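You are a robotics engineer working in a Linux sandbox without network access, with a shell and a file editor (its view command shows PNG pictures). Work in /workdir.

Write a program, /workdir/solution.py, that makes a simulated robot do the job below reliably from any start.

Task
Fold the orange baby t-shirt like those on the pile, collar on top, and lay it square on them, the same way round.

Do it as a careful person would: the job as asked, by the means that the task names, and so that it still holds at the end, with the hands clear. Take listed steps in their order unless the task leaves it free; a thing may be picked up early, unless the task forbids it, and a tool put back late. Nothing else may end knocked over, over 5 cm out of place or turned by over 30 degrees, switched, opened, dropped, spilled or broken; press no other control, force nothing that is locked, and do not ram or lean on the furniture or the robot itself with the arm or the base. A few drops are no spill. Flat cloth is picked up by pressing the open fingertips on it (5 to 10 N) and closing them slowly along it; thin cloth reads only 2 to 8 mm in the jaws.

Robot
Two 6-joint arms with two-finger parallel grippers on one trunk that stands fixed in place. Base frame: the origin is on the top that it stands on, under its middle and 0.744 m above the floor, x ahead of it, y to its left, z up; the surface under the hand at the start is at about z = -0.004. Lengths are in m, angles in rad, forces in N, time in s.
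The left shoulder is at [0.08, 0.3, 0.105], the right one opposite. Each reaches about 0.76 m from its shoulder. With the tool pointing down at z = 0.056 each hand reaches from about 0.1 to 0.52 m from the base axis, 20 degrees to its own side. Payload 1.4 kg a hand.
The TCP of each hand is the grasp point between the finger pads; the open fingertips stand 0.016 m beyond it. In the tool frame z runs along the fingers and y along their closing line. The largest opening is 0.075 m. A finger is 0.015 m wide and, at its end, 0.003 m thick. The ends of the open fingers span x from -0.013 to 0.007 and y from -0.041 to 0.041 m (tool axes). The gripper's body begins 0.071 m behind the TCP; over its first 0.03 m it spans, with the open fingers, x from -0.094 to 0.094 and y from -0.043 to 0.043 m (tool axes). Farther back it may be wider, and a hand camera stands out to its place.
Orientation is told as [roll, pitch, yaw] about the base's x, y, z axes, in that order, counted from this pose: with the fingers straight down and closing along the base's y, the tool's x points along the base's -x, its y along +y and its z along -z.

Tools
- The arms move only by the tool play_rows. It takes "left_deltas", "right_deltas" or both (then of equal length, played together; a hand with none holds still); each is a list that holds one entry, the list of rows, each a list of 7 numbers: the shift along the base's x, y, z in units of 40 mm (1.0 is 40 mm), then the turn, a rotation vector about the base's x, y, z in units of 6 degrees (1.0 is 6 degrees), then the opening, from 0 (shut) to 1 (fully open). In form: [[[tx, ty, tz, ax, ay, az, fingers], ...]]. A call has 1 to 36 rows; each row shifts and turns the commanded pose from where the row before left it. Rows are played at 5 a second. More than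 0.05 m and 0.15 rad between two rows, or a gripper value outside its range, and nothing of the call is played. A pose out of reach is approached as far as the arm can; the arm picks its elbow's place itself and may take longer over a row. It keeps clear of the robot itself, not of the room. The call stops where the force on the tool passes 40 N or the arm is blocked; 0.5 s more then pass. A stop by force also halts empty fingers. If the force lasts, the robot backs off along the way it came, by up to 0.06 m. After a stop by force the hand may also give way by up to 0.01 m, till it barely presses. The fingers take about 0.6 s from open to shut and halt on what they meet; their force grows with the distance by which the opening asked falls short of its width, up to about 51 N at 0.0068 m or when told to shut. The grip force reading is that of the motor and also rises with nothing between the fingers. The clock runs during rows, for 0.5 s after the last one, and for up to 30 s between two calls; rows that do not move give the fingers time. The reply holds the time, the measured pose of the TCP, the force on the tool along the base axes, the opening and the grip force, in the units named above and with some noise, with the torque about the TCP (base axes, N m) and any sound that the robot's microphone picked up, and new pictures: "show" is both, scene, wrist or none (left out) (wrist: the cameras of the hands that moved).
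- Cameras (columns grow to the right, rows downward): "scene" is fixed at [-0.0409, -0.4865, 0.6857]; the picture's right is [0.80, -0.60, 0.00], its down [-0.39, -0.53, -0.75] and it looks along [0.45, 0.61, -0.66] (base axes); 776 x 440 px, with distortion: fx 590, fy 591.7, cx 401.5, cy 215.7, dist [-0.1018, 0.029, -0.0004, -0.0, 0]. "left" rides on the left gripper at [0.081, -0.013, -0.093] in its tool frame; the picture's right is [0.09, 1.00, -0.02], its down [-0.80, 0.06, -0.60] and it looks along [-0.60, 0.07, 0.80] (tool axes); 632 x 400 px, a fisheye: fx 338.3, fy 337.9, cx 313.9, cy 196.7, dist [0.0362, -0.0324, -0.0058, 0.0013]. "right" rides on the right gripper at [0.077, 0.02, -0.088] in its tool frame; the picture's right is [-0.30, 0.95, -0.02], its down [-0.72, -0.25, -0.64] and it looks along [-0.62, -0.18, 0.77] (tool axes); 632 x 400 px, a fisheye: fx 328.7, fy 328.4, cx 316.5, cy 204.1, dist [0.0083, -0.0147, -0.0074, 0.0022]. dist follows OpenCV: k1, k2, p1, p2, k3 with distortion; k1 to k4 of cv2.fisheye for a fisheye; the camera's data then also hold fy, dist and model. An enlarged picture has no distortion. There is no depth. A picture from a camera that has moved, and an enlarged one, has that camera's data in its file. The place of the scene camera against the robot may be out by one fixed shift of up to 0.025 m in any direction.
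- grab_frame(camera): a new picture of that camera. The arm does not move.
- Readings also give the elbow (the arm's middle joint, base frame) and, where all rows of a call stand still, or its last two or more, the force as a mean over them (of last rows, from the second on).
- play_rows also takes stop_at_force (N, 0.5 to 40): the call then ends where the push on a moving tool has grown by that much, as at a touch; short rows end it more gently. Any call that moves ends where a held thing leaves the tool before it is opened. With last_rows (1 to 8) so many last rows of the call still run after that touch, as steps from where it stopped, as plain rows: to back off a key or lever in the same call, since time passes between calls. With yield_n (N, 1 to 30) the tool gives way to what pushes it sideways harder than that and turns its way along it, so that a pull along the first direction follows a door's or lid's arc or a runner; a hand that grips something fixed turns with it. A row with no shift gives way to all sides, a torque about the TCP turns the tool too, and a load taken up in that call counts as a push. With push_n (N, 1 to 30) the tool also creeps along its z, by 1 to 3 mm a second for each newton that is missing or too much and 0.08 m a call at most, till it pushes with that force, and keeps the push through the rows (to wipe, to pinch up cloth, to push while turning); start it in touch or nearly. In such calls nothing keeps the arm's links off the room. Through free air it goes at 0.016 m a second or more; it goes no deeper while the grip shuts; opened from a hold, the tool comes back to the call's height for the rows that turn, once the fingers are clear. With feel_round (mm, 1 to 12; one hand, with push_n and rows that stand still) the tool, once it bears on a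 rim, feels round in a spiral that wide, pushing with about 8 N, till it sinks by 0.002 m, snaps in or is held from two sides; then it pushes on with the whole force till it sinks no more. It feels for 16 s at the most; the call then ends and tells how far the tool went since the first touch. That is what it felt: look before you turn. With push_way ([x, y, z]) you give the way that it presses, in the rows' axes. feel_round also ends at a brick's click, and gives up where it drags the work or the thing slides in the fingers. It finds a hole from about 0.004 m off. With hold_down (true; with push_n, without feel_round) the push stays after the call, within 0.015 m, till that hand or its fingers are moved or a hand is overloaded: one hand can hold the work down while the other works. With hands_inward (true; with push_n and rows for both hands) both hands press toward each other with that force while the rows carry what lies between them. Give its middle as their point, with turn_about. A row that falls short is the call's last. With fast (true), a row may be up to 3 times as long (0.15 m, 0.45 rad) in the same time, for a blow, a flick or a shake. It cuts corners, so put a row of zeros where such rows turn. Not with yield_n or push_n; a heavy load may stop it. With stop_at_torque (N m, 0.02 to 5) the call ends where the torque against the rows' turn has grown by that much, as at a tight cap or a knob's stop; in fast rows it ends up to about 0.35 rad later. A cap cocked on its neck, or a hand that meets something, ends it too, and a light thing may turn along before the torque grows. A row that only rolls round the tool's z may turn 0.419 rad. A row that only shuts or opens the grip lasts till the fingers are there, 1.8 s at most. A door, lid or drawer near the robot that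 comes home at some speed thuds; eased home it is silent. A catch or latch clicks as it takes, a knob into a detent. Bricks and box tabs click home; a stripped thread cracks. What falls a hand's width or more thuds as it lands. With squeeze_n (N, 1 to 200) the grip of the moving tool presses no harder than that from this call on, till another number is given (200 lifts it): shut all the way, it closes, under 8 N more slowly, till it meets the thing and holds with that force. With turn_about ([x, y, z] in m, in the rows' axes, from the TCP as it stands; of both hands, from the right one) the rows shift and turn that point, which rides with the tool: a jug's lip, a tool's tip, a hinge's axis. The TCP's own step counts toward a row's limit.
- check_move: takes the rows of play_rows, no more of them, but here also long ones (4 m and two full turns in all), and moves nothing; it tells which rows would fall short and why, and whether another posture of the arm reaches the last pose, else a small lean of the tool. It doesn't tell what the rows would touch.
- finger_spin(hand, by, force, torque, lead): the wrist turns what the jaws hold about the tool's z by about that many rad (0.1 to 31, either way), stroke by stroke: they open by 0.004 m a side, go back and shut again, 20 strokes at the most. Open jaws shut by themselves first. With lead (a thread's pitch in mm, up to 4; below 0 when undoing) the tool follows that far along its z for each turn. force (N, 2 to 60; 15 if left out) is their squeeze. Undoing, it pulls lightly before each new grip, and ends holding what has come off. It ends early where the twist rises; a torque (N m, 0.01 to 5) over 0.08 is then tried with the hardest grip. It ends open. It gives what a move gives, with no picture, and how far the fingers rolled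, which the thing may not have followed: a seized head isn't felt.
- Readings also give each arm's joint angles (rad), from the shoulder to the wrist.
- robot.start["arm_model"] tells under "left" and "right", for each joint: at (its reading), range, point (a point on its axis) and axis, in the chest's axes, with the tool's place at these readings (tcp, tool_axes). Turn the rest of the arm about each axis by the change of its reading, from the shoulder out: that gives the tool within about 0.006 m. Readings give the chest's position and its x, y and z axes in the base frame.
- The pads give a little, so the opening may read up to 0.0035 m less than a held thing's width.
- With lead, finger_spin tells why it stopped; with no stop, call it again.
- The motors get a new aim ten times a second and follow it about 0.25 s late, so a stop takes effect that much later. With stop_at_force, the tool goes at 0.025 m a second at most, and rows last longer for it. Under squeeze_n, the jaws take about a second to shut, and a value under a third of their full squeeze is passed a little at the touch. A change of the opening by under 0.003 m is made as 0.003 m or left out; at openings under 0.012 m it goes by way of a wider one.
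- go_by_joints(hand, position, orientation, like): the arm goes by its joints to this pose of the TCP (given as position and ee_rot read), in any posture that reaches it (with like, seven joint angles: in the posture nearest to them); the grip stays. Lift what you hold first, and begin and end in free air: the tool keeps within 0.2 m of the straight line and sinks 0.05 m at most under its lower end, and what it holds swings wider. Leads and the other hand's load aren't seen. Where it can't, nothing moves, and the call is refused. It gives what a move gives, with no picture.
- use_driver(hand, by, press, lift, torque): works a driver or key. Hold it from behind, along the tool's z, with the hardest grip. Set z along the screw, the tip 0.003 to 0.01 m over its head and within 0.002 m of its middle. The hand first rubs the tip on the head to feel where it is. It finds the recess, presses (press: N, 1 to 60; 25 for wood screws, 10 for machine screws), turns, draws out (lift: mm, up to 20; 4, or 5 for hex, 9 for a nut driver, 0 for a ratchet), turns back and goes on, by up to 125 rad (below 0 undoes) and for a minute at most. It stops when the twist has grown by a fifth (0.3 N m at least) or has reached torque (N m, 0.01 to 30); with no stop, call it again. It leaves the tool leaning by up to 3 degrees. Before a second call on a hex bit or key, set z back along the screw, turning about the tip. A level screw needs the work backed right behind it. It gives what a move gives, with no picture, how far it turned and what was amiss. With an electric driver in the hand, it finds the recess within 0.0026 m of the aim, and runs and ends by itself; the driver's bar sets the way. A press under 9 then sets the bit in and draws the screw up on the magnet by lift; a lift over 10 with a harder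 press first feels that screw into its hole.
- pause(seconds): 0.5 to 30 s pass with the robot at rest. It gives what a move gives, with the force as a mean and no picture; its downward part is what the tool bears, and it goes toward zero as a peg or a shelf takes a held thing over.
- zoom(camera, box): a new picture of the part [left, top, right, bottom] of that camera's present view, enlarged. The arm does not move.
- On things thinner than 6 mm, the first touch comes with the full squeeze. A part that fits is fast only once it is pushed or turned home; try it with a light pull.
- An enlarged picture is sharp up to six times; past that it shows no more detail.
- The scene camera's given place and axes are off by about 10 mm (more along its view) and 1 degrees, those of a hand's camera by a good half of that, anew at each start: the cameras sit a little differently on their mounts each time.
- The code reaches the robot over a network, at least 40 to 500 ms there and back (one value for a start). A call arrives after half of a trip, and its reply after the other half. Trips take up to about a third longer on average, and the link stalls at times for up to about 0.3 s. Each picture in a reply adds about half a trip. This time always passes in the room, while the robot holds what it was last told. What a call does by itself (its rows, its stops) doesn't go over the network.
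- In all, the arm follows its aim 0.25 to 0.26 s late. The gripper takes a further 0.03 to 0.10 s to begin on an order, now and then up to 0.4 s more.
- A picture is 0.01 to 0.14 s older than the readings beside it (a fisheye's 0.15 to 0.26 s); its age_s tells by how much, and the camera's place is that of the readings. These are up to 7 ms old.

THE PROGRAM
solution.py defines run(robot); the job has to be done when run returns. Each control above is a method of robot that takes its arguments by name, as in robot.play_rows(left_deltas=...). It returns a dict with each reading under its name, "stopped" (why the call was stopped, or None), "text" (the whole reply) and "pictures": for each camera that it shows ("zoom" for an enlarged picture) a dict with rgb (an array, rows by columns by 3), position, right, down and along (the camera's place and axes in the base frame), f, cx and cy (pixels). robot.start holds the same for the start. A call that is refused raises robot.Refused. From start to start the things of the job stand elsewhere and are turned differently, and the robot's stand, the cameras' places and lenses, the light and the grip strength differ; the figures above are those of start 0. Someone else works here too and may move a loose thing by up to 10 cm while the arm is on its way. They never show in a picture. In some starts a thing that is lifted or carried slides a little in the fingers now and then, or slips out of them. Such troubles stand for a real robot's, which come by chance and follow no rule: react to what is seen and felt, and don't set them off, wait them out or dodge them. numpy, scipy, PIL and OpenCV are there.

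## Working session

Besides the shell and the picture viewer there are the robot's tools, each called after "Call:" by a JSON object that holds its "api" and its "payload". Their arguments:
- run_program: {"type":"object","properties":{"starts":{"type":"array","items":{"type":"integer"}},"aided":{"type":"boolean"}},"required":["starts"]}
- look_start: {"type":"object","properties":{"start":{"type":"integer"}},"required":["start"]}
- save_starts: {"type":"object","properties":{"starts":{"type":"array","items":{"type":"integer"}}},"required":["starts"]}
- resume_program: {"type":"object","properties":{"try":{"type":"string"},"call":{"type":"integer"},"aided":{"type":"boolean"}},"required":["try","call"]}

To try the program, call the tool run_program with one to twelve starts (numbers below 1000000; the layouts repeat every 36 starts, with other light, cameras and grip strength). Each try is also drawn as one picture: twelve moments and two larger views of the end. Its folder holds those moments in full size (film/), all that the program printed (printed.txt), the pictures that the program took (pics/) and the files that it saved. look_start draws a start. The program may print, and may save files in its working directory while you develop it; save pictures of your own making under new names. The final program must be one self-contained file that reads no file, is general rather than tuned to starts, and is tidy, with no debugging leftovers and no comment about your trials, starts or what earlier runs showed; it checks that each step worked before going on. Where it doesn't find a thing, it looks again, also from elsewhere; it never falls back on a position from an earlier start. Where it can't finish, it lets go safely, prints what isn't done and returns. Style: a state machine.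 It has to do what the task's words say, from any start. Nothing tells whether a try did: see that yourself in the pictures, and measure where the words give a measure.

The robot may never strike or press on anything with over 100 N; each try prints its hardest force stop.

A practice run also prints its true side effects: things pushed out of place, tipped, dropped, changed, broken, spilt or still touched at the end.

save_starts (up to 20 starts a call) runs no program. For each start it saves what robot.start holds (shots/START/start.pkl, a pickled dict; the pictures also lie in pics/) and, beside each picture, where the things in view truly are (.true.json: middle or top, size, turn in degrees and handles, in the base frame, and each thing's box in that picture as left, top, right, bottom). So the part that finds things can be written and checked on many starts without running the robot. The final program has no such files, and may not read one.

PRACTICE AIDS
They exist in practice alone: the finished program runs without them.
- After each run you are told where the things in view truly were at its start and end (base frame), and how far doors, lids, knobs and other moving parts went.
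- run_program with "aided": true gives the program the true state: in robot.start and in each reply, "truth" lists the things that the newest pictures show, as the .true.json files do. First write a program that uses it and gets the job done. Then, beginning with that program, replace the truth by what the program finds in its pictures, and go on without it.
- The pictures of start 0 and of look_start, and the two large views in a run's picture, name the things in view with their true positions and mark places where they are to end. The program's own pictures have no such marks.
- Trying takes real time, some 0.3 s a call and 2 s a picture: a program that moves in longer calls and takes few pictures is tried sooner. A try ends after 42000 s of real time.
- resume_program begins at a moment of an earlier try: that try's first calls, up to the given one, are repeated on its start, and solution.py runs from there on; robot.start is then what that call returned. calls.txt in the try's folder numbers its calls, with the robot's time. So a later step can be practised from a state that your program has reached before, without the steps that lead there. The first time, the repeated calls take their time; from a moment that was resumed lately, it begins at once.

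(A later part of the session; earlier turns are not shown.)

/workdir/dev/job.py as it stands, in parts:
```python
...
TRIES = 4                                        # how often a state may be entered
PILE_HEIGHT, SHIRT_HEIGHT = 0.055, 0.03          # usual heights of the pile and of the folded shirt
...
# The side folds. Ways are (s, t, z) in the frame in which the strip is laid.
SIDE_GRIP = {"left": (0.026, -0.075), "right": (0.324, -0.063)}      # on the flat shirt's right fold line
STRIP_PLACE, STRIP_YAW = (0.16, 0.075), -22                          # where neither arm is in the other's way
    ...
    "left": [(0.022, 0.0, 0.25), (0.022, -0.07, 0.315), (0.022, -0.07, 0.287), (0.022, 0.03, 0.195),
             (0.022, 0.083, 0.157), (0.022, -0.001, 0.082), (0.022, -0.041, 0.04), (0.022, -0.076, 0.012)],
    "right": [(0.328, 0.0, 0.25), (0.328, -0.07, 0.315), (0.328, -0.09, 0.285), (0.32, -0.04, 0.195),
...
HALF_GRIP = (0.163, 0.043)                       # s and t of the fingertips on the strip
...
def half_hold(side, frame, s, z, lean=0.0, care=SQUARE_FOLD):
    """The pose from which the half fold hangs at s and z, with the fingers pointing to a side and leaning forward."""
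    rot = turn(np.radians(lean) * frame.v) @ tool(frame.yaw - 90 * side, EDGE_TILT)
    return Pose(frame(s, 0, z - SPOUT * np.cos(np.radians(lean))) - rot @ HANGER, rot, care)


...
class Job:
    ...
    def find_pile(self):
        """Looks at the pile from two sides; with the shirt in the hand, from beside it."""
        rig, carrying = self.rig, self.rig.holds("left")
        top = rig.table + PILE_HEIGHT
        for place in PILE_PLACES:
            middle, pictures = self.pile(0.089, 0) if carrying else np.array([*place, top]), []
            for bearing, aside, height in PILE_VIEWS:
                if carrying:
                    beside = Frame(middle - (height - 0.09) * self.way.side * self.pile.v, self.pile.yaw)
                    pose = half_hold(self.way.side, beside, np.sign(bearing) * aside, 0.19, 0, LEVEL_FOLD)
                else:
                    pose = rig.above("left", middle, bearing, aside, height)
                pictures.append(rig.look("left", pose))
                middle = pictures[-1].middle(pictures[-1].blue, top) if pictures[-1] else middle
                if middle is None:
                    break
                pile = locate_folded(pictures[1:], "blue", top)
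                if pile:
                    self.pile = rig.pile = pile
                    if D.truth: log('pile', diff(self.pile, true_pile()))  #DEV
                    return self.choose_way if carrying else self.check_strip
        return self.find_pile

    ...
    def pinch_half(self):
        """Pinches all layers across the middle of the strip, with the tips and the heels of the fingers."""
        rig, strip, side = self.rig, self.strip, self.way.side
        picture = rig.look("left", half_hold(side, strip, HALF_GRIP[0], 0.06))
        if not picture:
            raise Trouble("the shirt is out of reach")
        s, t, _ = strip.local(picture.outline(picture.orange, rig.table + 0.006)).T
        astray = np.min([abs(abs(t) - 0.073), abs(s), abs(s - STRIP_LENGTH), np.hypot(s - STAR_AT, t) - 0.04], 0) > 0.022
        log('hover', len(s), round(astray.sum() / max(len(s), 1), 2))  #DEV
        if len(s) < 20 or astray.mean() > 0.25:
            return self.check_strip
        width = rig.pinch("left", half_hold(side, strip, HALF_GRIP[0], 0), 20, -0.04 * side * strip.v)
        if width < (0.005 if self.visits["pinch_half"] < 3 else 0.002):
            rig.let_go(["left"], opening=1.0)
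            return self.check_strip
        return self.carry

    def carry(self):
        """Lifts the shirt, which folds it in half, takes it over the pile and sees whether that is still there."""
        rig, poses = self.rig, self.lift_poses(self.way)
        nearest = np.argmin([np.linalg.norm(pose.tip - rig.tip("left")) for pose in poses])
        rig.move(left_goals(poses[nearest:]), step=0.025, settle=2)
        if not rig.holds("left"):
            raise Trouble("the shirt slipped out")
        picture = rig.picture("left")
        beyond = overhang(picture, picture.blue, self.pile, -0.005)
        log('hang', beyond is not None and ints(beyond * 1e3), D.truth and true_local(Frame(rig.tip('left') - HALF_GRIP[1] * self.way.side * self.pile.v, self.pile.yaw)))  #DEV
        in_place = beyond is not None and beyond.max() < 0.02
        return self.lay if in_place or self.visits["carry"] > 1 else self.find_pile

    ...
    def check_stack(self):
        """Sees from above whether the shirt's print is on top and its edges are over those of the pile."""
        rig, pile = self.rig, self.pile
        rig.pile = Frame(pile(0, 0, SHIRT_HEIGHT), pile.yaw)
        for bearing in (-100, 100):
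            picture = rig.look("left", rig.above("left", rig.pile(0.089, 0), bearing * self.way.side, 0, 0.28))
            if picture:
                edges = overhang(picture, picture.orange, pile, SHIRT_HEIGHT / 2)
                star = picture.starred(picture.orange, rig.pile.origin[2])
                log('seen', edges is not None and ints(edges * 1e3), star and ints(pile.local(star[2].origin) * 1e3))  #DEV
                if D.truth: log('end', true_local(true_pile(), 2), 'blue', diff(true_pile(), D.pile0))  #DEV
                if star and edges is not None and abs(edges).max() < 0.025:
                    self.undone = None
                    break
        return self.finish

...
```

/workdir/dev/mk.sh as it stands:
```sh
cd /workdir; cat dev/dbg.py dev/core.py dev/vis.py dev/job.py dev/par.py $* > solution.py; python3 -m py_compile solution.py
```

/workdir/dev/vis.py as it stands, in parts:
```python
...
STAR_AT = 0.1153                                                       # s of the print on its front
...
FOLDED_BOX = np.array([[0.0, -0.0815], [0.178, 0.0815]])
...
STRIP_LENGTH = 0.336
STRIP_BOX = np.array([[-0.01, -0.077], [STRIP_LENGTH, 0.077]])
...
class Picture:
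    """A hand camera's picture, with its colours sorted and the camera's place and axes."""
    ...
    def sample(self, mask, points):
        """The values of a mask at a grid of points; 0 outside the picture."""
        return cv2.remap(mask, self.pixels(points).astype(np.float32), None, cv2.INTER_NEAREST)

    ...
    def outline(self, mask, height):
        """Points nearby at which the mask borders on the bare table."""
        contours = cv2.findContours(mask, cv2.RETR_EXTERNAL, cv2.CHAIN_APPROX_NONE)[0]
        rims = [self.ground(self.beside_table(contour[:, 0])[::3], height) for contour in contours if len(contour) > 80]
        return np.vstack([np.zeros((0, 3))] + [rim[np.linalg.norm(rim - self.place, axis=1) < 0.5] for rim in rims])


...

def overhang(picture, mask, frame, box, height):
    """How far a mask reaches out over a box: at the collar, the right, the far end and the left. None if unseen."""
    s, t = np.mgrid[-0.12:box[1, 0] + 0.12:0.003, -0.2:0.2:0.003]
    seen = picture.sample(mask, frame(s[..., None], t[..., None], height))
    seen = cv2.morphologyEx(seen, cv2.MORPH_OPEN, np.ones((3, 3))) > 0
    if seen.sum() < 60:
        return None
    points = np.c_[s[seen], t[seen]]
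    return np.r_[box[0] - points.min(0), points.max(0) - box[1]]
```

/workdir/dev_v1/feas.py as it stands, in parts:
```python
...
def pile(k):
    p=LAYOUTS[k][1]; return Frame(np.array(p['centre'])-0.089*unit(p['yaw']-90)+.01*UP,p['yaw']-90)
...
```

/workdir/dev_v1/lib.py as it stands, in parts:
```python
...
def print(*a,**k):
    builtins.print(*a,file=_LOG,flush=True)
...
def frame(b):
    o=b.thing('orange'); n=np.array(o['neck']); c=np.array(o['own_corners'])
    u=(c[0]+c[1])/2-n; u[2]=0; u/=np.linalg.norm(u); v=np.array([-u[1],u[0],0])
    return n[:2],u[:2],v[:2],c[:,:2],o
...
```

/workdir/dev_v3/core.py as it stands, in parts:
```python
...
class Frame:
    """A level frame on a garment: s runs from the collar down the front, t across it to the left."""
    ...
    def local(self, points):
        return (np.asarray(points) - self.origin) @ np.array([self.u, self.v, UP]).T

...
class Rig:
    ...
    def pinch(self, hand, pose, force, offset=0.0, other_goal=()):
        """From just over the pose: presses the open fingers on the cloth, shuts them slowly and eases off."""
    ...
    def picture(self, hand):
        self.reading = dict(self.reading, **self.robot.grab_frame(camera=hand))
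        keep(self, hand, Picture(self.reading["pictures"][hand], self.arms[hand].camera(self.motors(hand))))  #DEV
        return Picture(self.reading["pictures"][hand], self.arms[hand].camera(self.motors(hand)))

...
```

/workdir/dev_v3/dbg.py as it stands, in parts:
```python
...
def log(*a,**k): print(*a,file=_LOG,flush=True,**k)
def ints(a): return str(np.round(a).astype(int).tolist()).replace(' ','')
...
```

```bash
cd /workdir && cat dev/core.py
```

```text
"""Folds the orange baby t-shirt and lays it on the pile.

Both hands pinch the flat shirt along its right fold line, lift it and lay it down again so that both sides and
sleeves end up underneath. The left hand then pinches that strip across its middle with the long edges of its
fingers. Lifted there, the strip hangs folded in half, and is laid on the pile with the collar on top.
"""
import copy
import functools
import re
from collections import Counter, namedtuple

import cv2
import numpy as np
from scipy.optimize import least_squares
from scipy.spatial.transform import Rotation
from scipy.stats import theilslopes

HANDS = ("left", "right")
SIDE = {"left": 1, "right": -1}
UP = np.array([0.0, 0.0, 1.0])
DOWN = np.diag([-1.0, 1.0, -1.0])                # tool axes with the fingers straight down


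class Trouble(Exception):
    """A step did not work."""


# ---------------------------------------------------------------- geometry

def turn(vector):
    return cv2.Rodrigues(np.asarray(vector, float))[0]


def turn_vector(matrix):
    return Rotation.from_matrix(matrix).as_rotvec()


def unit(degrees):
    return np.array([np.cos(np.radians(degrees)), np.sin(np.radians(degrees)), 0.0])


def heading(vector):
    return np.degrees(np.arctan2(vector[1], vector[0]))


def tool(yaw, tilt=0.0):
    """Tool axes: turned by yaw, then tilted so that the fingers point toward that heading (degrees)."""
    return turn(np.radians(tilt) * unit(yaw - 90)) @ turn(np.radians(yaw) * UP) @ DOWN


def camera_pose(data):
    axes = Rotation.from_matrix(np.array([data["right"], data["down"], data["along"]]).T).as_matrix()
    return np.array(data["position"], float), axes


class Frame:
    """A level frame on a garment: s runs from the collar down the front, t across it to the left."""

    def __init__(self, origin, yaw):
        self.origin, self.yaw = np.array(origin, float), yaw
        self.u, self.v = unit(yaw), unit(yaw + 90)

    def __call__(self, s, t, z=0.0):
        return self.origin + s * self.u + t * self.v + z * UP

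    def local(self, points):
        return (np.asarray(points) - self.origin) @ np.array([self.u, self.v, UP]).T

    def toward(self, other, share):
        return Frame(self.origin + share * (other.origin - self.origin), self.yaw + share * (other.yaw - self.yaw))


# ---------------------------------------------------------------- the arms

JOINTS = [0, 1, 3, 4, 5, 6]                      # the readings that belong to real joints
TIP = np.array([-0.003, 0.0, 0.016])             # fingertips, in the tool frame
CORNERS = np.array([[0.1, 0.0, -0.075], [0.1, 0.0, -0.11], [-0.094, 0.043, -0.071], [-0.094, -0.043, -0.071]])
STIFFNESS = np.array([80.0, 80.0, 70.0, 10.0, 10.0, 10.0])            # N m / rad
FLEX = np.array([0.0, 0.00075, 0.0024, 0.0037, 0.018, 0.0])           # rad / N m, unseen by the motors
# Likely errors of an arm: six joint zeros, its camera's turn and shift, its foot's turn and shift.
ARM_ERRORS = np.r_[0.004, 0.005, 0.009, 0.05, 0.03, 0.025, np.repeat([0.01, 0.0045, 0.009, 0.006], 3)]
# An arm as balls (link; x, y, z from its foot and radius in mm): upper arm upright, forearm level, fingers down.
BALLS = np.array([
    [0, 20, 0, 40, 65], [0, 20, 0, 100, 60], [1, 20, 0, 160, 45], [1, 20, 0, 210, 40], [1, 20, 0, 260, 42],
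    [1, 20, 0, 310, 47], [1, 15, 0, 370, 60], [2, 50, 0, 410, 65], [2, 125, 0, 410, 40], [2, 175, 0, 400, 35],
    [2, 225, 0, 380, 40], [2, 268, 0, 370, 50], [3, 310, 0, 345, 25], [3, 347, 0, 298, 42], [4, 265, 0, 295, 33],
    [5, 268, 0, 245, 32], [5, 245, 30, 205, 25], [5, 245, -30, 205, 25], [5, 305, 30, 205, 25],
    [5, 305, -30, 205, 25], [5, 255, 0, 170, 28], [5, 232, 0, 135, 14], [5, 200, 0, 252, 12], [5, 150, 0, 228, 28]])
POST = np.array([[20, 70], [70, 42]] + [[z, 18] for z in range(110, 520, 30)]) / 1000    # the trunk: z and radius
LINK = BALLS[:, 0]
WRIST = slice(12, 16)
RADII = np.r_[BALLS[:, 4] / 1000, BALLS[:, 4] / 1000, POST[:, 1]]
_OWNER, _LINK = np.repeat([0, 1, 2], [len(BALLS), len(BALLS), len(POST)]), np.r_[LINK, LINK, [0] * len(POST)]
PAIRS = np.where((_OWNER[:, None] < _OWNER) | (_OWNER[:, None] == _OWNER) & (_LINK[:, None] < 2) & (_LINK > 2))
CLEARANCE = np.where((_OWNER[PAIRS[0]] != _OWNER[PAIRS[1]]) & ((_OWNER[PAIRS[1]] == 1) | (_LINK[PAIRS[0]] < 3)), 0.05, 0.015)


class Arm:
    """Kinematics of one arm. Poses are those of the fingertips; q are true joint angles, not the motors'."""

    def __init__(self, model, chest, picture):
        self.zero = np.array(model["at"])[JOINTS]
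        self.points = np.array(model["point"])[JOINTS] + chest
        self.axes = np.array(model["axis"])[JOINTS]
        self.axes /= np.linalg.norm(self.axes, axis=1)[:, None]
        self.rest = Rotation.from_matrix(np.array(model["tool_axes"]).T).as_matrix()
        self.tip = np.array(model["tcp"]) + chest + self.rest @ TIP
        self.foot = self.points[0] * [1, 1, 0]
        self.balls = self.foot + BALLS[:, 1:4] / 1000
        p, a = self.points, self.axes
        wrist = p[4] + a[4] * np.linalg.solve(np.array([a[4], -a[5], np.cross(a[4], a[5])]).T, p[5] - p[4])[0]
        self.wrist = self.rest.T @ (wrist - self.tip)
        self.links = [np.hypot(*(p[1] - p[0])[:2])] + [
            np.linalg.norm(np.cross(d, a[1])) for d in (p[2] - p[1], p[3] - p[2], wrist - p[3])]
        self.signs = np.sign([a[0, 2], 1, 1, 1, a[4, 0], a[5, 2]])
        place, axes = camera_pose(picture)
        self.lens, self.lens_axes = self.rest.T @ (place - self.tip), self.rest.T @ axes
        self.sight = self.lens_axes @ [0.0, -0.22, 0.975]    # the middle of the view above the fingers
        self.balls[-1, 1] += self.lens[1]
        self.ranges = np.array(model["range"])[JOINTS].T + [[0.06], [-0.06]]
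        self.offsets = np.zeros(6)
        self.set_errors(np.zeros(18))
        self.offsets = self.zero - self.exact(self.tip, self.rest)
        self.ranges[0, 2] = self.offsets[2] + 0.25           # the elbow stays a little bent
        self.set_errors(np.zeros(18))
        square = self.offsets + np.radians([0, 0, 90, -90, 0, 0])
        (self.tip, self.rest, self.points, self.axes, _), self.zero = self.chain(square), square

    def set_errors(self, errors):
        self.errors = errors
        self.low, self.high = self.ranges + errors[:6]
        self.foot_turn = turn(errors[12:15])
        self.foot_shift = self.foot + errors[15:18] - self.foot_turn @ self.foot

    def chain(self, q, as_read=False):
        """Fingertips, tool axes, each joint's point and axis, and the middles of the balls."""
        rot, shift = (np.eye(3), np.zeros(3)) if as_read else (self.foot_turn, self.foot_shift)
        points, axes, balls = [], [], []
        for link, (point, axis, angle) in enumerate(zip(self.points, self.axes, q - self.zero)):
            points.append(rot @ point + shift)
            axes.append(rot @ axis)
            rot = rot @ turn(axis * angle)
            shift = points[-1] - rot @ point
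            balls.append(self.balls[LINK == link] @ rot.T + shift)
        return rot @ self.tip + shift, rot @ self.rest, np.array(points), np.array(axes), np.vstack(balls)

    def pose(self, q):
        return Pose(*self.chain(q)[:2])

    def slack(self, q):
        """How far the joints stand from their motors: zero errors, and flex under the arm's weight."""
        tip, _, points, axes, _ = self.chain(q)
        ends = np.vstack([points, tip])
        torques = np.zeros(6)
        for link, weight in enumerate([15.0, 10.0, 4.5, 4.0, 6.0], 1):
            torques[:link + 1] -= weight * np.cross(axes, ends[link:link + 2].mean(0) - points)[:link + 1, 2]
        return self.errors[:6] + FLEX * torques

    def true_angles(self, motors):
        return motors + self.slack(motors)

    def command(self, q):
        """The pose to tell the robot, so that its joints come to stand at q."""
        return self.chain(q - self.slack(q), as_read=True)[:2]

    def camera(self, motors):
        tip, rot, _ = self.pose(self.true_angles(motors))
        return tip + rot @ (self.lens + self.errors[9:12]), rot @ turn(self.errors[6:9]) @ self.lens_axes

    def exact(self, tip, rot):
        """Joint angles for a pose, whatever their ranges."""
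        l0, l1, l2, l3 = self.links
        tip, rot = self.foot_turn.T @ (tip - self.foot_shift), self.foot_turn.T @ rot
        w = tip + rot @ self.wrist - self.foot - self.points[1] * UP
        swing = np.arctan2(w[1], w[0])
        m = turn(-swing * UP) @ rot
        pitch = np.arctan2(-m[0, 2], -m[2, 2])
        x, z = np.hypot(w[0], w[1]) - l0 + l3 * np.sin(pitch), w[2] + l3 * np.cos(pitch)
        r = np.hypot(x, z)
        upper = np.arctan2(x, z) - np.arccos(np.clip((r * r + l1 * l1 - l2 * l2) / (2 * r * l1), -1, 1))
        elbow = np.arccos(np.clip((r * r - l1 * l1 - l2 * l2) / (2 * l1 * l2), -1, 1))
        angles = [swing, upper, elbow, pitch - upper - elbow,
                  np.arcsin(np.clip(m[1, 2], -1, 1)), np.arctan2(-m[1, 0], m[1, 1])]
        return np.array(angles) * self.signs + self.offsets

    def misfit(self, q, goal, floor, pile):
        """Weighted errors of q against a goal pose, each followed by its slopes."""
        tip, rot, points, axes, balls = self.chain(q)

        def term(weight, point, error):
            return weight * np.c_[error, np.cross(axes, point - points).T]

        offset, direction, weights = goal.care
        point, wrist = tip + rot @ offset, tip + rot @ self.wrist
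        outward = np.cross(axes[1], UP)
        limits = [outward @ term(30, wrist, wrist - self.foot - 0.07 * outward)]
        limits += [UP @ term(100, corner, corner - min(floor, goal.tip[2]) - 0.006)
                   for corner in tip + (CORNERS - TIP) @ rot.T]
        for ball, radius in zip(balls[WRIST], RADII[WRIST]) if pile else ():
            gap = ball - pile(*np.clip(pile.local(ball), [0, -0.085, -1], [0.18, 0.085, 0]))
            way = gap / (np.linalg.norm(gap) + 1e-9)
            limits.append(way @ term(60, ball, gap - (radius + 0.022) * way))
        return np.vstack([term(150, point, point - goal.tip - goal.rot @ offset),
                          0.3 * np.c_[turn_vector(rot @ goal.rot.T), axes.T],
                          np.diag(weights) @ np.c_[(rot - goal.rot) @ direction, np.cross(axes, rot @ direction).T],
                          [limit * (limit[0] < 0) for limit in limits]])

    def body(self, q):
        """The balls' middles as the robot reckons them, and their slopes."""
        _, _, points, axes, balls = self.chain(q - self.errors[:6], as_read=True)
        return balls, np.cross(axes, balls[:, None] - points) * (np.arange(6) <= LINK[:, None])[..., None]

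    def pressing(self, q, force, offset):
        """Joint aims that make the soft joints, standing at q, press down with this force at an offset from the tips."""
        tip, _, points, axes, _ = self.chain(q)
        aim = q - force * np.cross(axes, tip + offset - points)[:, 2] / STIFFNESS
        return np.clip(aim, self.low - 0.02, self.high + 0.02)


# What counts where a pose can't be met: a point from the fingertips, a tool direction, and that one's weights.
ANY_WAY = (np.zeros(3), UP, [0, 0, 0])
LEVEL_JAWS = (np.zeros(3), np.array([0.0, 1.0, 0.0]), [2, 2, 5])
Pose = namedtuple("Pose", "tip rot care", defaults=[ANY_WAY])


class Rig:
    """Moves the hands. A goal maps hands to poses; a posture maps hands to joint angles."""

    def __init__(self, robot):
        self.robot, self.reading = robot, robot.start
        chest = np.array(robot.start["chest position"])
        self.arms = {h: Arm(robot.start["arm_model"][h], chest, robot.start["pictures"][h]) for h in HANDS}
        self.posture, self.command = {}, {}
        self.start_from_readings(HANDS)
        self.opening = {h: 1.0 for h in HANDS}
        self.table, self.pile = -0.004, None

    def start_from_readings(self, hands):
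        for h in hands:
            rot = Rotation.from_euler("xyz", self.reading[h + "_ee_rot"]).as_matrix() @ DOWN
            self.command[h] = np.array(self.reading[h + "_position"]) + rot @ TIP, rot
            self.posture[h] = self.arms[h].true_angles(self.motors(h))

    def set_errors(self, hand, errors):
        self.posture[hand] = self.posture[hand] + errors[:6] - self.arms[hand].errors[:6]
        self.arms[hand].set_errors(errors)

    def motors(self, hand):
        return np.array(self.reading[hand + "_joint angles"])[JOINTS]

    def aim(self, hand):
        return self.arms[hand].pose(self.posture[hand])

    def tip(self, hand):
        return self.arms[hand].pose(self.arms[hand].true_angles(self.motors(hand))).tip

    def width(self, hand):
        return self.reading[hand + "_grip_width"]

    def holds(self, hand):
        return self.opening[hand] == 0 and 0.001 < self.width(hand) < 0.02

    def crowding(self, posture):
        """By how much the closest pairs of balls fall short of their clearance, each followed by its slopes."""
        (left, left_slopes), (right, right_slopes) = (self.arms[h].body(posture[h]) for h in HANDS)
        middles = np.vstack([left, right, POST[:, :1] * UP])
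        slopes = np.zeros((len(middles), 12, 3))
        slopes[:len(left), :6], slopes[len(left):2 * len(left), 6:] = left_slopes, right_slopes
        a, b = PAIRS
        lengths = np.linalg.norm(middles[a] - middles[b], axis=1)
        gaps = lengths - RADII[a] - RADII[b] - CLEARANCE
        return np.array([np.r_[gaps[i], (slopes[a[i]] - slopes[b[i]]) @ (middles[a[i]] - middles[b[i]]) / lengths[i]]
                         * (gaps[i] < 0) for i in np.argsort(gaps)[:6]])

    def solve(self, goal, near, afresh=False):
        """The posture that puts the fingertips at the goal, the tools as near to its axes as the room allows."""
        moving = np.repeat([h in goal for h in HANDS], 6)
        hands = [h for h in HANDS if h in goal]
        low, high, first, exact = (np.concatenate(part) for part in zip(*[
            (self.arms[h].low, self.arms[h].high, near[h], self.arms[h].exact(goal[h].tip, goal[h].rot)) for h in hands]))

        def posture(x):
            return dict(near, **dict(zip(hands, np.reshape(x, (-1, 6)))))

        @functools.lru_cache(1)
        def terms(*x):
            qs = posture(x)
            rows = [40 * self.crowding(qs)[:, np.r_[True, moving]]]
            for i, h in enumerate(hands):
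                own = self.arms[h].misfit(qs[h], goal[h], self.table, self.pile)
                rows.append(np.c_[own[:, 0], own[:, 1:] @ np.eye(6, len(x), 6 * i)])
            return np.vstack(rows + [0.03 * np.c_[x - first, np.eye(len(x))]])

        def descend(start):
            fit = least_squares(lambda x: terms(*start + x)[:, 0], 0 * start, lambda x: terms(*start + x)[:, 1:],
                                (low - start, high - start), x_scale=0.03, ftol=1e-4, max_nfev=150)
            return fit.cost, start + fit.x

        if np.all((exact > low) & (exact < high)) and abs(terms(*exact)[:-len(exact), 0]).max() < 0.1:
            return posture(exact)
        fits = [descend(np.clip(start, low + 0.01, high - 0.01)) for start in ([first, exact] if afresh else [first])]
        return posture(min(fits, key=lambda fit: fit[0])[1])

    def postures(self, goals, afresh=False):
        """The present posture, and one for each of the goals in turn."""
        postures = [dict(self.posture)]
        for goal in goals:
            postures.append(self.solve(goal, postures[-1], afresh and len(postures) == 1))
        return postures

    def plan(self, goals, step=0.04, afresh=False):
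        """Postures, row by row, that take the fingertips along straight lines; afresh, the first leg may curve."""
        knots, path = self.postures(goals, afresh), []
        for goal, before, after in zip(goals, knots, knots[1:]):
            ends = {h: (self.arms[h].pose(before[h]), self.arms[h].pose(after[h])) for h in goal}
            swing = max(abs(after[h] - before[h]).max() for h in goal)
            count = max(int(swing / 0.15), *(self.rows_between(a, b, step, 0.13) for a, b in ends.values()))
            for f in np.arange(1, count) / count:
                between = {}
                for h, (a, b) in ends.items():
                    tip, rot, _ = self.arms[h].pose(before[h] + f * (after[h] - before[h]))
                    line = a.tip + f * (b.tip - a.tip)
                    curve = np.r_[tip[:2], max(tip[2], line[2])]
                    between[h] = Pose(curve, rot) if afresh and before is knots[0] else Pose(line, rot, goal[h].care)
                path.append(self.solve(between, path[-1] if path else before))
            path.append(after)
        return path

    @staticmethod
    def rows_between(a, b, step, angle):
        far = max(np.linalg.norm(b[0] - a[0]) / step, np.linalg.norm(turn_vector(b[1] @ a[1].T)) / angle)
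        return max(1, int(np.ceil(far)))

    def commands(self, posture):
        return {h: self.arms[h].command(posture[h]) for h in HANDS}

    def rows(self, path, openings):
        """The arguments that make the robot go through the postures."""
        poses = [self.command] + [self.commands(posture) for posture in path]
        return {h + "_deltas": [[np.r_[(b[h][0] - a[h][0] - (b[h][1] - a[h][1]) @ TIP) / 0.04,
                                       turn_vector(b[h][1] @ a[h][1].T) / np.radians(6), opening[h]].tolist()
                                 for a, b, opening in zip(poses, poses[1:], openings)]] for h in HANDS}

    def free(self, path):
        """Whether the robot can go through the postures without meeting itself."""
        picks = [path[i] for i in np.unique(np.linspace(0, len(path) - 1, 36).round().astype(int))]
        text = self.robot.check_move(**self.rows(picks, [self.opening] * len(picks)))["text"]
        if "fall short" in text: log('   chk', text[:170].replace('\n', ' '))  #DEV
        return "fall short" not in text

    def play(self, path, openings=None, **options):
        """Goes through the postures, with one change of the openings for each; passes over rows that fall short."""
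        todo, short_rows = [], 0
        for posture, opening in zip(path, openings or [{}] * len(path)):
            self.opening = dict(self.opening, **opening)
            todo.append((dict(self.posture, **posture), self.opening))
        while todo:
            part, last, poses = [], self.posture, self.command
            while todo and len(part) < 36:
                posture, opening = todo[0]
                if max(self.rows_between(poses[h], pose, 0.046, 0.142) for h, pose in self.commands(posture).items()) > 1:
                    todo.insert(0, ({h: (last[h] + posture[h]) / 2 for h in HANDS}, opening))
                else:
                    part.append(todo.pop(0))
                    last, poses = posture, self.commands(posture)
            self.reading = self.robot.play_rows(**self.rows(*zip(*part)), **options)
            short = {key.split()[0]: int(re.search(r"\d+", text).group())
                     for key, text in self.reading.items() if "out of reach" in key}
            done = min(short.values(), default=len(part))
            self.posture, self.command = dict(part[done - 1][0]), self.commands(part[done - 1][0])
            self.start_from_readings(HANDS if self.reading["stopped"] else short)
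            logcall(self, HANDS)  #DEV
            todo, short_rows = part[done:] + todo, short_rows + bool(short)
            if self.reading["stopped"] or short_rows > 8:
                raise Trouble("a move was cut short")

    def move(self, goals, step=0.04, settle=0, opening=None, **options):
        path = self.plan(goals, step)
        path += path[-1:] * settle
        self.play(path, None if opening is None else [{h: opening for h in goals[-1]}] * len(path), **options)

    def travel(self, goal, opening=None):
        """Goes through free air, in any posture, if the way is clear."""
        path = self.plan([goal], afresh=True)
        if not self.free(path):
            return False
        self.play(path + 2 * path[-1:], [opening or {}] * (len(path) + 2))
        return True

    def shift(self, hands, offsets, care=ANY_WAY, **options):
        """Moves the hands through offsets from their present aims."""
        self.move([{h: Pose(self.aim(h).tip + offset, self.aim(h).rot, care) for h in hands}
                   for offset in offsets], **options)

    def pinch(self, hand, pose, force, offset=0.0, other_goal=()):
        """From just over the pose: presses the open fingers on the cloth, shuts them slowly and eases off."""
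        arm, spot = self.arms[hand], pose.tip

        def over(point, height):
            return self.solve({hand: pose._replace(tip=point + height * UP)}, self.posture)[hand]

        self.move([dict(other_goal, **{hand: pose._replace(tip=spot + 0.02 * UP)})], settle=1)
        aim = spot + 0.7 * (spot - self.tip(hand)) * [1, 1, 0]
        self.play([{hand: over(aim, height)} for height in np.linspace(0.016, -0.008, 7)]
                  + [{hand: arm.pressing(over(aim, -0.004), share * force, offset)} for share in (0.25, 0.4, 0.6, 0.6)])
        aim[2] = self.tip(hand)[2]
        touch = over(aim, 0)
        closing = self.opening[hand] * np.r_[1, np.linspace(1, 0, 6), 0]
        self.play([{hand: arm.pressing(touch, force + 0.2 * (i % 2), offset)} for i in range(len(closing))],
                  [{hand: value} for value in closing])
        log('shut', hand[0], round(self.width(hand) * 1e3, 1), ints((self.tip(hand) - spot) * 1e3), ints(np.degrees(turn_vector(pose.rot.T @ arm.pose(arm.true_angles(self.motors(hand)))[1]))), 'F', round(self.reading[hand + '_ft_force'][2]))  #DEV
        errors = arm.errors.copy()
        errors[[11, 17]] -= np.clip(self.tip(hand)[2] - self.table, -0.012, 0.012)      # the tips are on the table
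        self.play([{hand: arm.pressing(touch, force / 2, offset)}, {hand: over(aim, 0.008)}])
        if self.holds(hand):
            self.set_errors(hand, errors)
        return self.width(hand)

    def let_go(self, hands, away=0.0, opening=0.2):
        """Opens and draws the fingers off the cloth along away, then up."""
        self.shift(hands, [0.0005 * i * UP for i in (1, 2, 3)], opening=opening)
        self.shift(hands, [away + 0.008 * UP, 1.3 * away + 0.06 * UP], step=0.02)

    def picture(self, hand):
        self.reading = dict(self.reading, **self.robot.grab_frame(camera=hand))
        keep(self, hand, Picture(self.reading["pictures"][hand], self.arms[hand].camera(self.motors(hand))))  #DEV
        return Picture(self.reading["pictures"][hand], self.arms[hand].camera(self.motors(hand)))

    def look(self, hand, pose):
        """The picture from that pose; None if the hand can't go there."""
        return self.picture(hand) if self.travel({hand: pose}, None if self.holds(hand) else {hand: 1.0}) else None

    def facing(self, hand, target, yaw, distance):
        """An easy pose in which the camera sees the target, facing along yaw."""
        arm = self.arms[hand]
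        rot = tool(yaw - heading(DOWN @ arm.lens_axes[:, 2]))
        for _ in range(4):
            tip = target - rot @ (arm.lens + distance * arm.sight)
            tip[2] = max(tip[2], self.table + 0.12)
            rot = arm.pose(self.solve({hand: Pose(tip, rot)}, self.posture, afresh=True)[hand]).rot
        return Pose(tip, rot)

    def above(self, hand, target, bearing, aside, height):
        """A pose in which the camera looks down on the target; it faces away from the arm's foot at bearing 0."""
        arm = self.arms[hand]
        yaw = heading(target - arm.foot) + bearing
        view = aside * unit(yaw) + 0.03 * unit(yaw - bearing) - height * UP
        rot = tool(yaw - heading(DOWN @ arm.lens_axes[:, 2]))
        axis = np.cross(rot @ arm.sight, view)
        rot = turn(axis / np.linalg.norm(axis) * np.arctan2(np.linalg.norm(axis), rot @ arm.sight @ view)) @ rot
        return Pose(target - view - rot @ arm.lens, rot, (arm.lens, arm.sight, [3, 3, 3]))
```

```bash
cd /workdir && cat /tmp/a.py; cat dev/off.py; cat dev/dbg.py; cat dev/ev.py; cat dev/kk.sh
```

```text
exec(open('/workdir/dev/off.py').read()); import glob
A=[];K=[]
for d0 in sorted(glob.glob('/workdir/runs/04[4-8]_*')+glob.glob('/workdir/runs/053_*')):
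    S=pickle.load(open(d0+'/states.pkl','rb')); j=S[max(S)][0]; F=Frame(j['strip']['origin'],j['strip']['yaw']); d=pickle.load(open(sorted(glob.glob(d0+'/*_pinch_half_left.pkl'))[-1],'rb')); c=Picture(d['pic'],d['pose'])
    A.append(overhang(c,c.orange,F,STRIP_BOX,.008)*1e3); K.append(d0[-12:])
A=np.array(A); print(np.percentile(A,[0,5,50,95,100],axis=0).round())
for k,a in zip(K,A):
    if abs(a-np.median(A,0)).max()>22: print(k,ints(a))
import os,sys; os.environ.setdefault('START','0'); os.chdir('/tmp')
for f in('dbg','core','vis','job'): exec(open(f'/workdir/dev/{f}.py').read())
log=print
def gaps(rig,p,n=3):
    (l,_),(r,_)=(rig.arms[h].body(p[h]) for h in HANDS); m=np.vstack([l,r,POST[:,:1]*UP]); a,b=PAIRS; g=np.linalg.norm(m[a]-m[b],axis=1)-RADII[a]-RADII[b]
    return [(int(a[i]),int(b[i])-24,round(g[i]*1e3)) for i in np.argsort(g)[:n]]
import traceback,os,time,pickle,numpy as np,cv2
_LOG=open('log.txt','a'); np.set_printoptions(suppress=True,linewidth=170)
def log(*a,**k): print(*a,file=_LOG,flush=True,**k)
def ints(a): return str(np.round(a).astype(int).tolist()).replace(' ','')
class D: n=0; truth=[]; calls=0
def start_no():
    try: return int(os.getcwd().split('start')[-1].split('_')[0])
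    except ValueError: return int(os.environ['START'])
def logcall(b,path):
    r=b.reading; D.calls=D.k; save_state()
    if r['stopped'] or any('reach' in k for k in r): log('   !! call',r['stopped'],[(k[:5],r[k]) for k in r if 'reach' in k])
    log('   .',D.calls,r['time_s'],*[(h[0],np.round((b.tip(h)-b.aim(h)[0])*1e3).astype(int).tolist(),round(r[h+'_ft_force'][2]),round(b.width(h)*1e3,1)) for h in path],*[r[k] for k in r if 'sound' in k])
def snap(b,tag,cams=('scene',)):
    for c in cams:
        r=b.robot.grab_frame(camera=c); D.truth=(r.get('truth') or [])+D.truth; pic=r['pictures'][c]
        cv2.imwrite(f'{D.n:02d}_{tag}_{c}.png',pic['rgb'][:,:,::-1])
        pickle.dump(dict(pic=pic,truth=r.get('truth'),r={k:v for k,v in b.reading.items() if k!='pictures'}),open(f'{D.n:02d}_{tag}_{c}.pkl','wb'))
    D.n+=1
def thing(name): return [t for t in D.truth if name in t['name']][0]
def true_shirt():
    o=thing('orange'); n=np.array(o['neck']); c=np.array(o['own_corners']); return Frame(np.r_[n[:2],o['centre'][2]-0.002],heading((c[0]+c[1])/2-n))
def true_pile():
    p=thing('blue'); return Frame(np.array(p['centre'])-0.089*unit(p['yaw']-90)+0.01*UP,p['yaw']-90)
def true_local(F,n=3):
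    o=thing('orange'); return ints(F.local(o['own_corners']+[o['neck']])[:,:n]*1e3)
def keep(b,h,p):
    r=b.reading; D.truth=(r.get('truth') or [])+D.truth
    pickle.dump(dict(pic=r['pictures'][h],pose=(p.place,p.axes),table=b.table,truth=r.get('truth'),motors=b.motors(h)),open(f'{D.n:02d}_{D.tag}_{h}.pkl','wb')); cv2.imwrite(f'{D.n:02d}_{D.tag}_{h}.png',p.rgb[:,:,::-1]); D.n+=1
def diff(A,B): return ints([*B.local(A.origin)*1e3,A.yaw-B.yaw])
D.tag='v'
def _pack(o):
    if isinstance(o,dict): return {k:_pack(v) for k,v in o.items() if k not in ('pictures','robot')}
    if hasattr(o,'_fields'): return {'__n':type(o).__name__,'v':_pack(list(o))}
    if isinstance(o,(list,tuple)): return type(o)(_pack(v) for v in o)
    if hasattr(o,'__self__'): return {'__m':o.__name__}
    if type(o).__name__ in globals() and hasattr(o,'__dict__'): return {'__c':type(o).__name__,**_pack(o.__dict__)}
    return None if callable(o) else o
def _unpack(o):
    if isinstance(o,dict):
        d={k:_unpack(v) for k,v in o.items()}
        if '__n' in d: return globals()[d['__n']](*d['v'])
        if '__c' not in d: return d
        c=globals()[d.pop('__c')]; x=c.__new__(c); x.__dict__.update(d); return x
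    return type(o)(_unpack(v) for v in o) if isinstance(o,(list,tuple)) else o
class Proxy:
    def __init__(s,r): s.r=r; s.start=r.start; s.Refused=r.Refused; D.k=0
    def __getattr__(s,n):
        def f(**k):
            D.k+=1; out=getattr(s.r,n)(**k); D.truth=((out.get('truth') or [])+D.truth)[:40]; return out
        return f
def save_state():
    if getattr(D,'job',None): D.states[D.k]=(_pack(D.job),D.truth[:12],_pack(D.pile0))
D.states={}
def load_state(robot,run,call):
    j,D.truth,p=pickle.load(open(f'/workdir/runs/{run}/states.pkl','rb'))[call]; D.pile0=_unpack(p); j=_unpack(j); j.rig.robot=robot; j.visits=Counter(j.visits); j.resume=getattr(j,j.resume['__m']); D.job=j; D.k=call; return j
def dev_run(main,robot):
    D.truth=robot.start.get('truth') or []
    try:
        try: D.pile0=D.truth and true_pile()
        except IndexError: D.pile0=None
        main(Proxy(robot))
    except Exception:
        import traceback; log('?? '+traceback.format_exc())
    pickle.dump(D.states,open('states.pkl','wb'))
def variant(name):
    for i in range(999):
        try: os.close(os.open(f'/tmp/variant_{name}_{i}',os.O_CREAT|os.O_EXCL)); return i
        except FileExistsError: pass
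def zoom_at(b,h,c,tag,half=.14,flip=True):
    p=Picture(b.robot.grab_frame(camera=h)['pictures'][h],b.arms[h].camera(b.motors(h))); u,v=p.pixels(c[None])[0]; w=330*half/np.linalg.norm(c-p.place)
    box=[int(np.clip(x,0,m)) for x,m in zip((u-w,v-.63*w,u+w,v+.63*w),(632,400,632,400))]
    if box[2]-box[0]<20 or box[3]-box[1]<20: return
    r=b.robot.zoom(camera=h,box=box); k=-1 if flip else 1; cv2.imwrite(f'{D.n:02d}_{tag}.png',r['pictures']['zoom']['rgb'][::k,::k,::-1]); D.n+=1
def side_view(b,P,tag='side'):
    c=P(.089,0,.015); a=heading(c-b.arms['right'].foot); d=max(.2,np.linalg.norm(c-b.arms['right'].foot)-.62)
    b.travel({'right':(c-d*unit(a)+.10*UP,tool(a,70))},{'right':1.}); zoom_at(b,'right',c,tag)
def watch(b,P):
    c=P(.07,0,.05); a=heading(c-np.array([.3,-.3,0])); a+=np.clip(P.yaw+90-a,-12,25); d=max(.3,np.linalg.norm(c-b.arms['right'].foot)-.45)
    b.travel({'right':Pose(c-d*unit(a)+.08*UP,tool(a,60))},{'right':1.}); zoom_at(b,'right',c,'w',.17)
# ev.py RUN [cols px]: top views of the final packet in the program's own pile frame (green = pile box, cyan = pile outline) + compact numbers
import sys,pickle,os,glob
exec(open('/workdir/dev/core.py').read()+open('/workdir/dev/vis.py').read())
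I=lambda a:','.join(str(int(round(x))) for x in a)
cols=int(sys.argv[2]) if sys.argv[2:] else 6; px=int(sys.argv[3]) if sys.argv[3:] else 230; half=.125; ims=[]
for d0 in sorted([d for r in sys.argv[1].split(',') for d in glob.glob(f'/workdir/runs/{r}*')],key=lambda p:int(p.split('start')[-1].split('_')[0])):
    k=int(d0.split('start')[-1].split('_')[0]); L=open(d0+'/log.txt').read().split('\n'); g=lambda key:([l for l in L if l.startswith(key)] or ['? ? ? ? ?'])[-1].split()
    fs=sorted(glob.glob(d0+'/*_check_stack_left.pkl'))
    if not fs: print(k,'-',[l for l in L if l][-1][:100]); continue
    S=pickle.load(open(d0+'/states.pkl','rb')); j=S[max(S)][0]; P=Frame(j['pile']['origin'],j['pile']['yaw']); d=pickle.load(open(fs[-1],'rb')); c=Picture(d['pic'],d['pose'])
    F=Frame(P(.089,0,.018),P.yaw); gr=np.linspace(half,-half,px); Sg,Tg=np.meshgrid(gr,gr,indexing='ij'); uv=c.pixels(F(Sg[...,None],Tg[...,None])).astype(np.float32)
    im=cv2.remap(c.rgb,uv[...,0],uv[...,1],cv2.INTER_LINEAR)[:,:,::-1].copy(); Q=lambda s,t:(int((half-t)/2/half*px),int((half-s)/2/half*px))
    cv2.rectangle(im,Q(.089,.0815),Q(-.089,-.0815),(0,255,0),1); cv2.putText(im,f'{k}({k%36})',(4,14),0,0.5,(0,0,255),1); ims.append(im)
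    T=[t for f in sorted(glob.glob(d0+'/[0-9]*.pkl'))[::-1] for t in pickle.load(open(f,'rb'))['truth'] or []]; extra=''
    if T:
        o=[t for t in T if 'orange' in t['name']][0]; p=[t for t in T+[t for c in sorted(S)[::-1] for t in S[c][1]] if 'blue' in t['name']][0]; B=Frame(p['centre'],p['yaw']-90); w=B.local(o['own_corners']+[o['neck'],o['centre']])[:,:2]*1e3
        extra=f"| hem {I(w[0])} {I(w[1])} sl {I(w[2])} {I(w[3])} n {I(w[4])} c {I(w[5])} top {round((o['top_z']-p['foot_top_z'][1])*1e3)} pe {g('pile [')[1]}"+('' if g('end')[-1]=='[0,0,0,0]' else ' blue'+g('end')[-1])
    print(f'{k}({k%36})',*g('way')[1:5],g('strip')[1][5:-1],'w',g('shut')[2],'seen',g('seen')[1],extra)
while len(ims)%cols: ims.append(ims[0]*0)
cv2.imwrite('/workdir/dev/m.png',np.vstack([np.hstack(ims[i:i+cols]) for i in range(0,len(ims),cols)]))
cd /workdir; for k in hover hang chk '!!' '??' 'no sight' 'again l' 'again r'; do echo "$k: $(grep -h "^ *$k" runs/$1_*/log.txt | cut -c1-48 | sed "s/^ *$k//; s/ \[\[.*//; s/ \[\]//" | tr '\n' ';')"; done; date
```

```bash
cd /workdir && python3 - <<'E'
s=open('dev/vis.py').read()
i=s.index('def overhang')
s=s[:i]+'''def overhang(picture, mask, frame, box, height):
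    """How far the mask's patches in a box reach out of it: at the collar, right, far end and left. None if unseen."""
    grid = np.dstack(np.mgrid[-0.12:box[1, 0] + 0.12:0.003, -0.2:0.2:0.003])
    seen = picture.sample(mask, frame(grid[..., :1], grid[..., 1:], height))
    patches = cv2.connectedComponents(cv2.morphologyEx(seen, cv2.MORPH_OPEN, np.ones((3, 3))))[1]
    inside = np.all((grid > box[0]) & (grid < box[1]), axis=2)
    points = grid[np.isin(patches, patches[inside]) & (patches > 0)]
    return np.r_[box[0] - points.min(0), points.max(0) - box[1]] if len(points) >= 60 else None
'''
open('dev/vis.py','w').write(s)
E
cat > /tmp/a.py <<'E'
exec(open('/workdir/dev/off.py').read()); import glob
A=[];K=[];B=[];C=[]
for d0 in sorted(glob.glob('/workdir/runs/04[4-8]_*')+glob.glob('/workdir/runs/053_*')):
    S=pickle.load(open(d0+'/states.pkl','rb')); j=S[max(S)][0]; F=Frame(j['strip']['origin'],j['strip']['yaw']); P=Frame(j['pile']['origin'],j['pile']['yaw'])
    def pic(t): d=pickle.load(open(sorted(glob.glob(d0+f'/*_{t}_left.pkl'))[-1],'rb')); return Picture(d['pic'],d['pose'])
    c=pic('pinch_half'); A.append(overhang(c,c.orange,F,STRIP_BOX,.008)*1e3); K.append(d0[-12:])
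    c=pic('carry'); B.append(overhang(c,c.blue,P,FOLDED_BOX,-.005)*1e3)
    try: c=pic('check_stack'); C.append(overhang(c,c.orange,P,FOLDED_BOX,.015)*1e3)
    except IndexError: C.append(np.zeros(4))
for A in (A,B,C):
  A=np.array(A); print(np.percentile(A,[0,5,50,95,100],axis=0).round())
  for k,a in zip(K,A):
    if abs(a-np.median(A,0)).max()>22 and a.max()>12: print(k,ints(a))
d0='/workdir/runs/053_start434'; S=pickle.load(open(d0+'/states.pkl','rb'))
for k in sorted(S):
    j=S[k][0]
    if j['visits'].get('pinch_half')==1: F=Frame(j['strip']['origin'],j['strip']['yaw']); break
d=pickle.load(open(sorted(glob.glob(d0+f'/*_pinch_half_left.pkl'))[0],'rb')); c=Picture(d['pic'],d['pose']); print(overhang(c,c.orange,F,STRIP_BOX,.008))
E
python3 /tmp/a.py
```

```text
[[-16.  -6.  -9. -10.]
 [-10.  -6.  -6. -10.]
 [  0.   3.   0.  -4.]
 [  5.   9.   9.   2.]
 [  8.  12.  12.   8.]]
[[ -24.  -28. -133.  -48.]
 [ -12.  -13. -127.  -14.]
 [  -6.   -4.   -7.   -8.]
 [  -3.   -1.   -4.   -5.]
 [  66.   -1.   -1.   -2.]]
053_start433 [66,-4,-130,-5]
[[-21. -10. -13. -18.]
 [-18.  -4.  -7. -14.]
 [ -3.   5.  -1.  -2.]
 [  9.  13.  17.  15.]
 [  9.  16.  20.  18.]]
[ 0.041  0.    -0.057 -0.007]
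```

```bash
cd /workdir && python3 - <<'E'
s=open('dev/job.py').read()
def rep(a,b):
    global s
    assert s.count(a)==1,a
    s=s.replace(a,b)
rep('''        s, t, _ = strip.local(picture.outline(picture.orange, rig.table + 0.006)).T
        astray = np.min([abs(abs(t) - 0.073), abs(s), abs(s - STRIP_LENGTH), np.hypot(s - STAR_AT, t) - 0.04], 0) > 0.022
        log('hover', len(s), round(astray.sum() / max(len(s), 1), 2))  #DEV
        if len(s) < 20 or astray.mean() > 0.25:
            return self.check_strip
        width = rig.pinch("left", half_hold(side, strip, HALF_GRIP[0], 0), 20, -0.04 * side * strip.v)
        if width < (0.005 if self.visits["pinch_half"] < 3 else 0.002):
''','''        beyond = overhang(picture, picture.orange, strip, STRIP_BOX, 0.008)
        log('hover', beyond is not None and ints(beyond * 1e3))  #DEV
        strict = self.visits["pinch_half"] < TRIES - 1
        if beyond is None or strict and abs(beyond).max() > 0.022:
            return self.check_strip
        width = rig.pinch("left", half_hold(side, strip, HALF_GRIP[0], 0), 20, -0.04 * side * strip.v)
        if width < (0.005 if strict else 0.002):
''')
rep('overhang(picture, picture.blue, self.pile, -0.005)','overhang(picture, picture.blue, self.pile, FOLDED_BOX, -0.005)')
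rep('overhang(picture, picture.orange, pile, SHIRT_HEIGHT / 2)','overhang(picture, picture.orange, pile, FOLDED_BOX, SHIRT_HEIGHT / 2)')
rep('middle - (height - 0.09) * self.way.side * self.pile.v','middle - 0.135 * self.way.side * self.pile.v')
rep('"left": (0.026, -0.075)','"left": (0.026, -0.076)')
rep('(0.022, 0.083, 0.157)','(0.022, 0.086, 0.157)')
open('dev/job.py','w').write(s)
E
cat dev/sw.py; cat dev/se.py; cat dev/sv.py; cat dev/lg.sh; python3 dev/se.py 048,053 2>&1 | head -30
```

```text
import sys,glob,pickle,numpy as np
rows=[]
for d in [d for r in sys.argv[1].split(',') for d in glob.glob(f'/workdir/runs/{r}_*')]:
    k=int(d.split('start')[-1].split('_')[0]); L=open(d+'/log.txt').read().split('\n'); g=lambda key,i=0:([l for l in L if l.startswith(key)] or ['? [0,0,0,0] ? ?'])[i].split()
    S=pickle.load(open(d+'/states.pkl','rb')); j=S[max(S)][0]; o=j['shirt']['origin']
    rows.append((eval(g('strip',-1)[1])[1],f"{k}({k%36}) at {o[0]*1e3:.0f},{o[1]*1e3:.0f},{j['shirt']['yaw']:.0f} L {' '.join(g('shut l')[2:5])} R {' '.join(g('shut r')[2:5])} | {' '.join(g('strip',-1)[1:])}"))
for _,r in sorted(rows): print(r)
# se.py RUNS: strip edges and star in the commanded strip frame
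import sys,pickle,glob
exec(open('/workdir/dev/core.py').read()+open('/workdir/dev/vis.py').read())
I=lambda a:','.join('-' if np.isnan(x) else str(int(round(x*1e3))) for x in a); rows=[]
for d0 in [d for r in sys.argv[1].split(',') for d in glob.glob(f'/workdir/runs/{r}_*')]:
    k=int(d0.split('start')[-1].split('_')[0]); L=open(d0+'/log.txt').read().split('\n'); g=lambda key,i=0:([l for l in L if l.startswith(key)] or ['? ? 0 [0,0,0] [0,0,0]'])[i].split()
    d=pickle.load(open(sorted(glob.glob(d0+'/*_check_strip_left.pkl'))[-1],'rb')); c=Picture(d['pic'],d['pose']); F=Frame([.16,.075,d['table']],-22)
    s,t,_=F.local(c.outline(c.orange,d['table']+.006)).T; e=lambda sd:[np.median(np.r_[t[(abs(s-a)<.02)&(sd*t>.04)]]) if ((abs(s-a)<.02)&(sd*t>.04)).any() else np.nan for a in (.035,.11,.2,.3)]
    st=c.starred(c.orange,d['table']+.012); 
    rows.append((eval(g('shut l')[4])[1],f"{k}({k%36}) tiltL {eval(g('shut l')[4])[1]} z{eval(g('shut l')[3])[2]} R {eval(g('shut r')[4])[1]} z{eval(g('shut r')[3])[2]} left {I(e(1))} right {I(e(-1))} star {st and I(F.local(st[2].origin)[:2])}"))
for _,r in sorted(rows): print(r)
# sv.py dirs...: top views of the strip in the program's strip frame
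import sys,pickle,glob
exec(open('/workdir/dev/core.py').read()+open('/workdir/dev/vis.py').read())
ims=[]
for d0 in sys.argv[1:]:
    S=pickle.load(open(d0+'/states.pkl','rb')); j=S[max(S)][0]; F=Frame(j['strip']['origin'],j['strip']['yaw']); d=pickle.load(open(sorted(glob.glob(d0+'/*_check_strip_left.pkl'))[-1],'rb')); c=Picture(d['pic'],d['pose'])
    s,t=np.mgrid[.36:-.03:-.001,.105:-.105:-.001]; uv=c.pixels(F(s[...,None],t[...,None],.008)).astype(np.float32); im=cv2.remap(c.rgb,uv[...,0],uv[...,1],cv2.INTER_LINEAR)[:,:,::-1].copy()
    cv2.rectangle(im,(30,24),(180,360),(0,255,0),1); cv2.putText(im,d0.split('start')[-1],(4,14),0,.5,(0,0,255),1); ims.append(im)
while len(ims)%6: ims.append(ims[0]*0)
cv2.imwrite('/workdir/dev/m.png',np.vstack([np.hstack(ims[i:i+6]) for i in range(0,len(ims),6)]))
for d in $(ls -d /workdir/runs/$1_start${2:-*} | sort -t t -k3 -n); do k=${d##*start}; echo "== $k ($((k%36)))"; grep -v '^   \.\|^  File\|^    \|^$\|Traceback' $d/log.txt | grep -v "${SKIP:-^calib\|^pile\|^shirt}" | sed 's/, /,/g; s/  */ /g' | uniq -w 60 | cut -c1-${W:-170}; done
387(27) tiltL -1 z6 R -35 z8 left 48,51,50,46 right -96,-93,-89,-95 star 118,-10
389(29) tiltL -1 z-2 R -26 z2 left 51,59,55,42 right -93,-90,-84,-87 star 125,-17
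393(33) tiltL -1 z-5 R -29 z-5 left 42,46,48,46 right -50,-100,-93,-85 star None
433(1) tiltL -1 z8 R -9 z-4 left 50,52,53,46 right -96,-93,-88,-87 star 116,-15
434(2) tiltL -1 z4 R -18 z4 left 49,60,56,52 right -92,-49,-77,-75 star None
435(3) tiltL -1 z1 R -27 z-1 left 53,56,58,52 right -95,-90,-83,-83 star 116,-20
438(6) tiltL -1 z0 R -10 z-7 left 47,57,58,49 right -95,-88,-81,-79 star 117,-17
443(11) tiltL -1 z0 R -26 z1 left 51,58,58,47 right -96,-88,-81,-80 star 121,-16
447(15) tiltL -1 z-2 R -42 z-18 left 46,54,57,47 right -,-61,-79,-74 star None
451(19) tiltL -1 z-2 R -24 z5 left 52,56,55,50 right -96,-91,-88,-87 star 113,-16
460(28) tiltL -1 z-2 R -14 z2 left 52,59,59,52 right -,-58,-83,-81 star None
439(7) tiltL 3 z4 R -16 z8 left 57,63,59,48 right -91,-88,-87,-78 star 116,-14
373(13) tiltL 8 z-5 R -7 z3 left 60,60,57,50 right -87,-81,-76,-75 star 115,-13
445(13) tiltL 11 z1 R -5 z-2 left 58,65,63,52 right -87,-83,-79,-79 star 118,-14
383(23) tiltL 14 z5 R -1 z-7 left 61,61,62,51 right -93,-86,-86,-89 star 114,-13
378(18) tiltL 15 z-4 R -1 z0 left 48,54,57,53 right -98,-94,-87,-91 star 117,-17
376(16) tiltL 22 z1 R 5 z-1 left 61,68,67,58 right -93,-85,-76,-74 star 115,-7
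412(16) tiltL 22 z2 R 7 z-3 left 57,61,59,53 right -94,-91,-86,-86 star None
448(16) tiltL 22 z2 R 5 z1 left 61,65,64,55 right -,-89,-87,-87 star None
410(14) tiltL 24 z-2 R 1 z0 left 61,69,69,58 right -88,-81,-76,-77 star 115,-7
446(14) tiltL 25 z-2 R 3 z-4 left 72,74,69,59 right -89,-84,-78,-80 star 112,-9
374(14) tiltL 26 z1 R 4 z-13 left 64,70,69,60 right -91,-84,-78,-76 star 113,-11
408(12) tiltL 33 z0 R -8 z4 left 63,65,63,54 right -83,-86,-80,-83 star 121,-19
372(12) tiltL 34 z-9 R -6 z1 left 59,61,58,51 right -96,-92,-85,-84 star 123,-22
```

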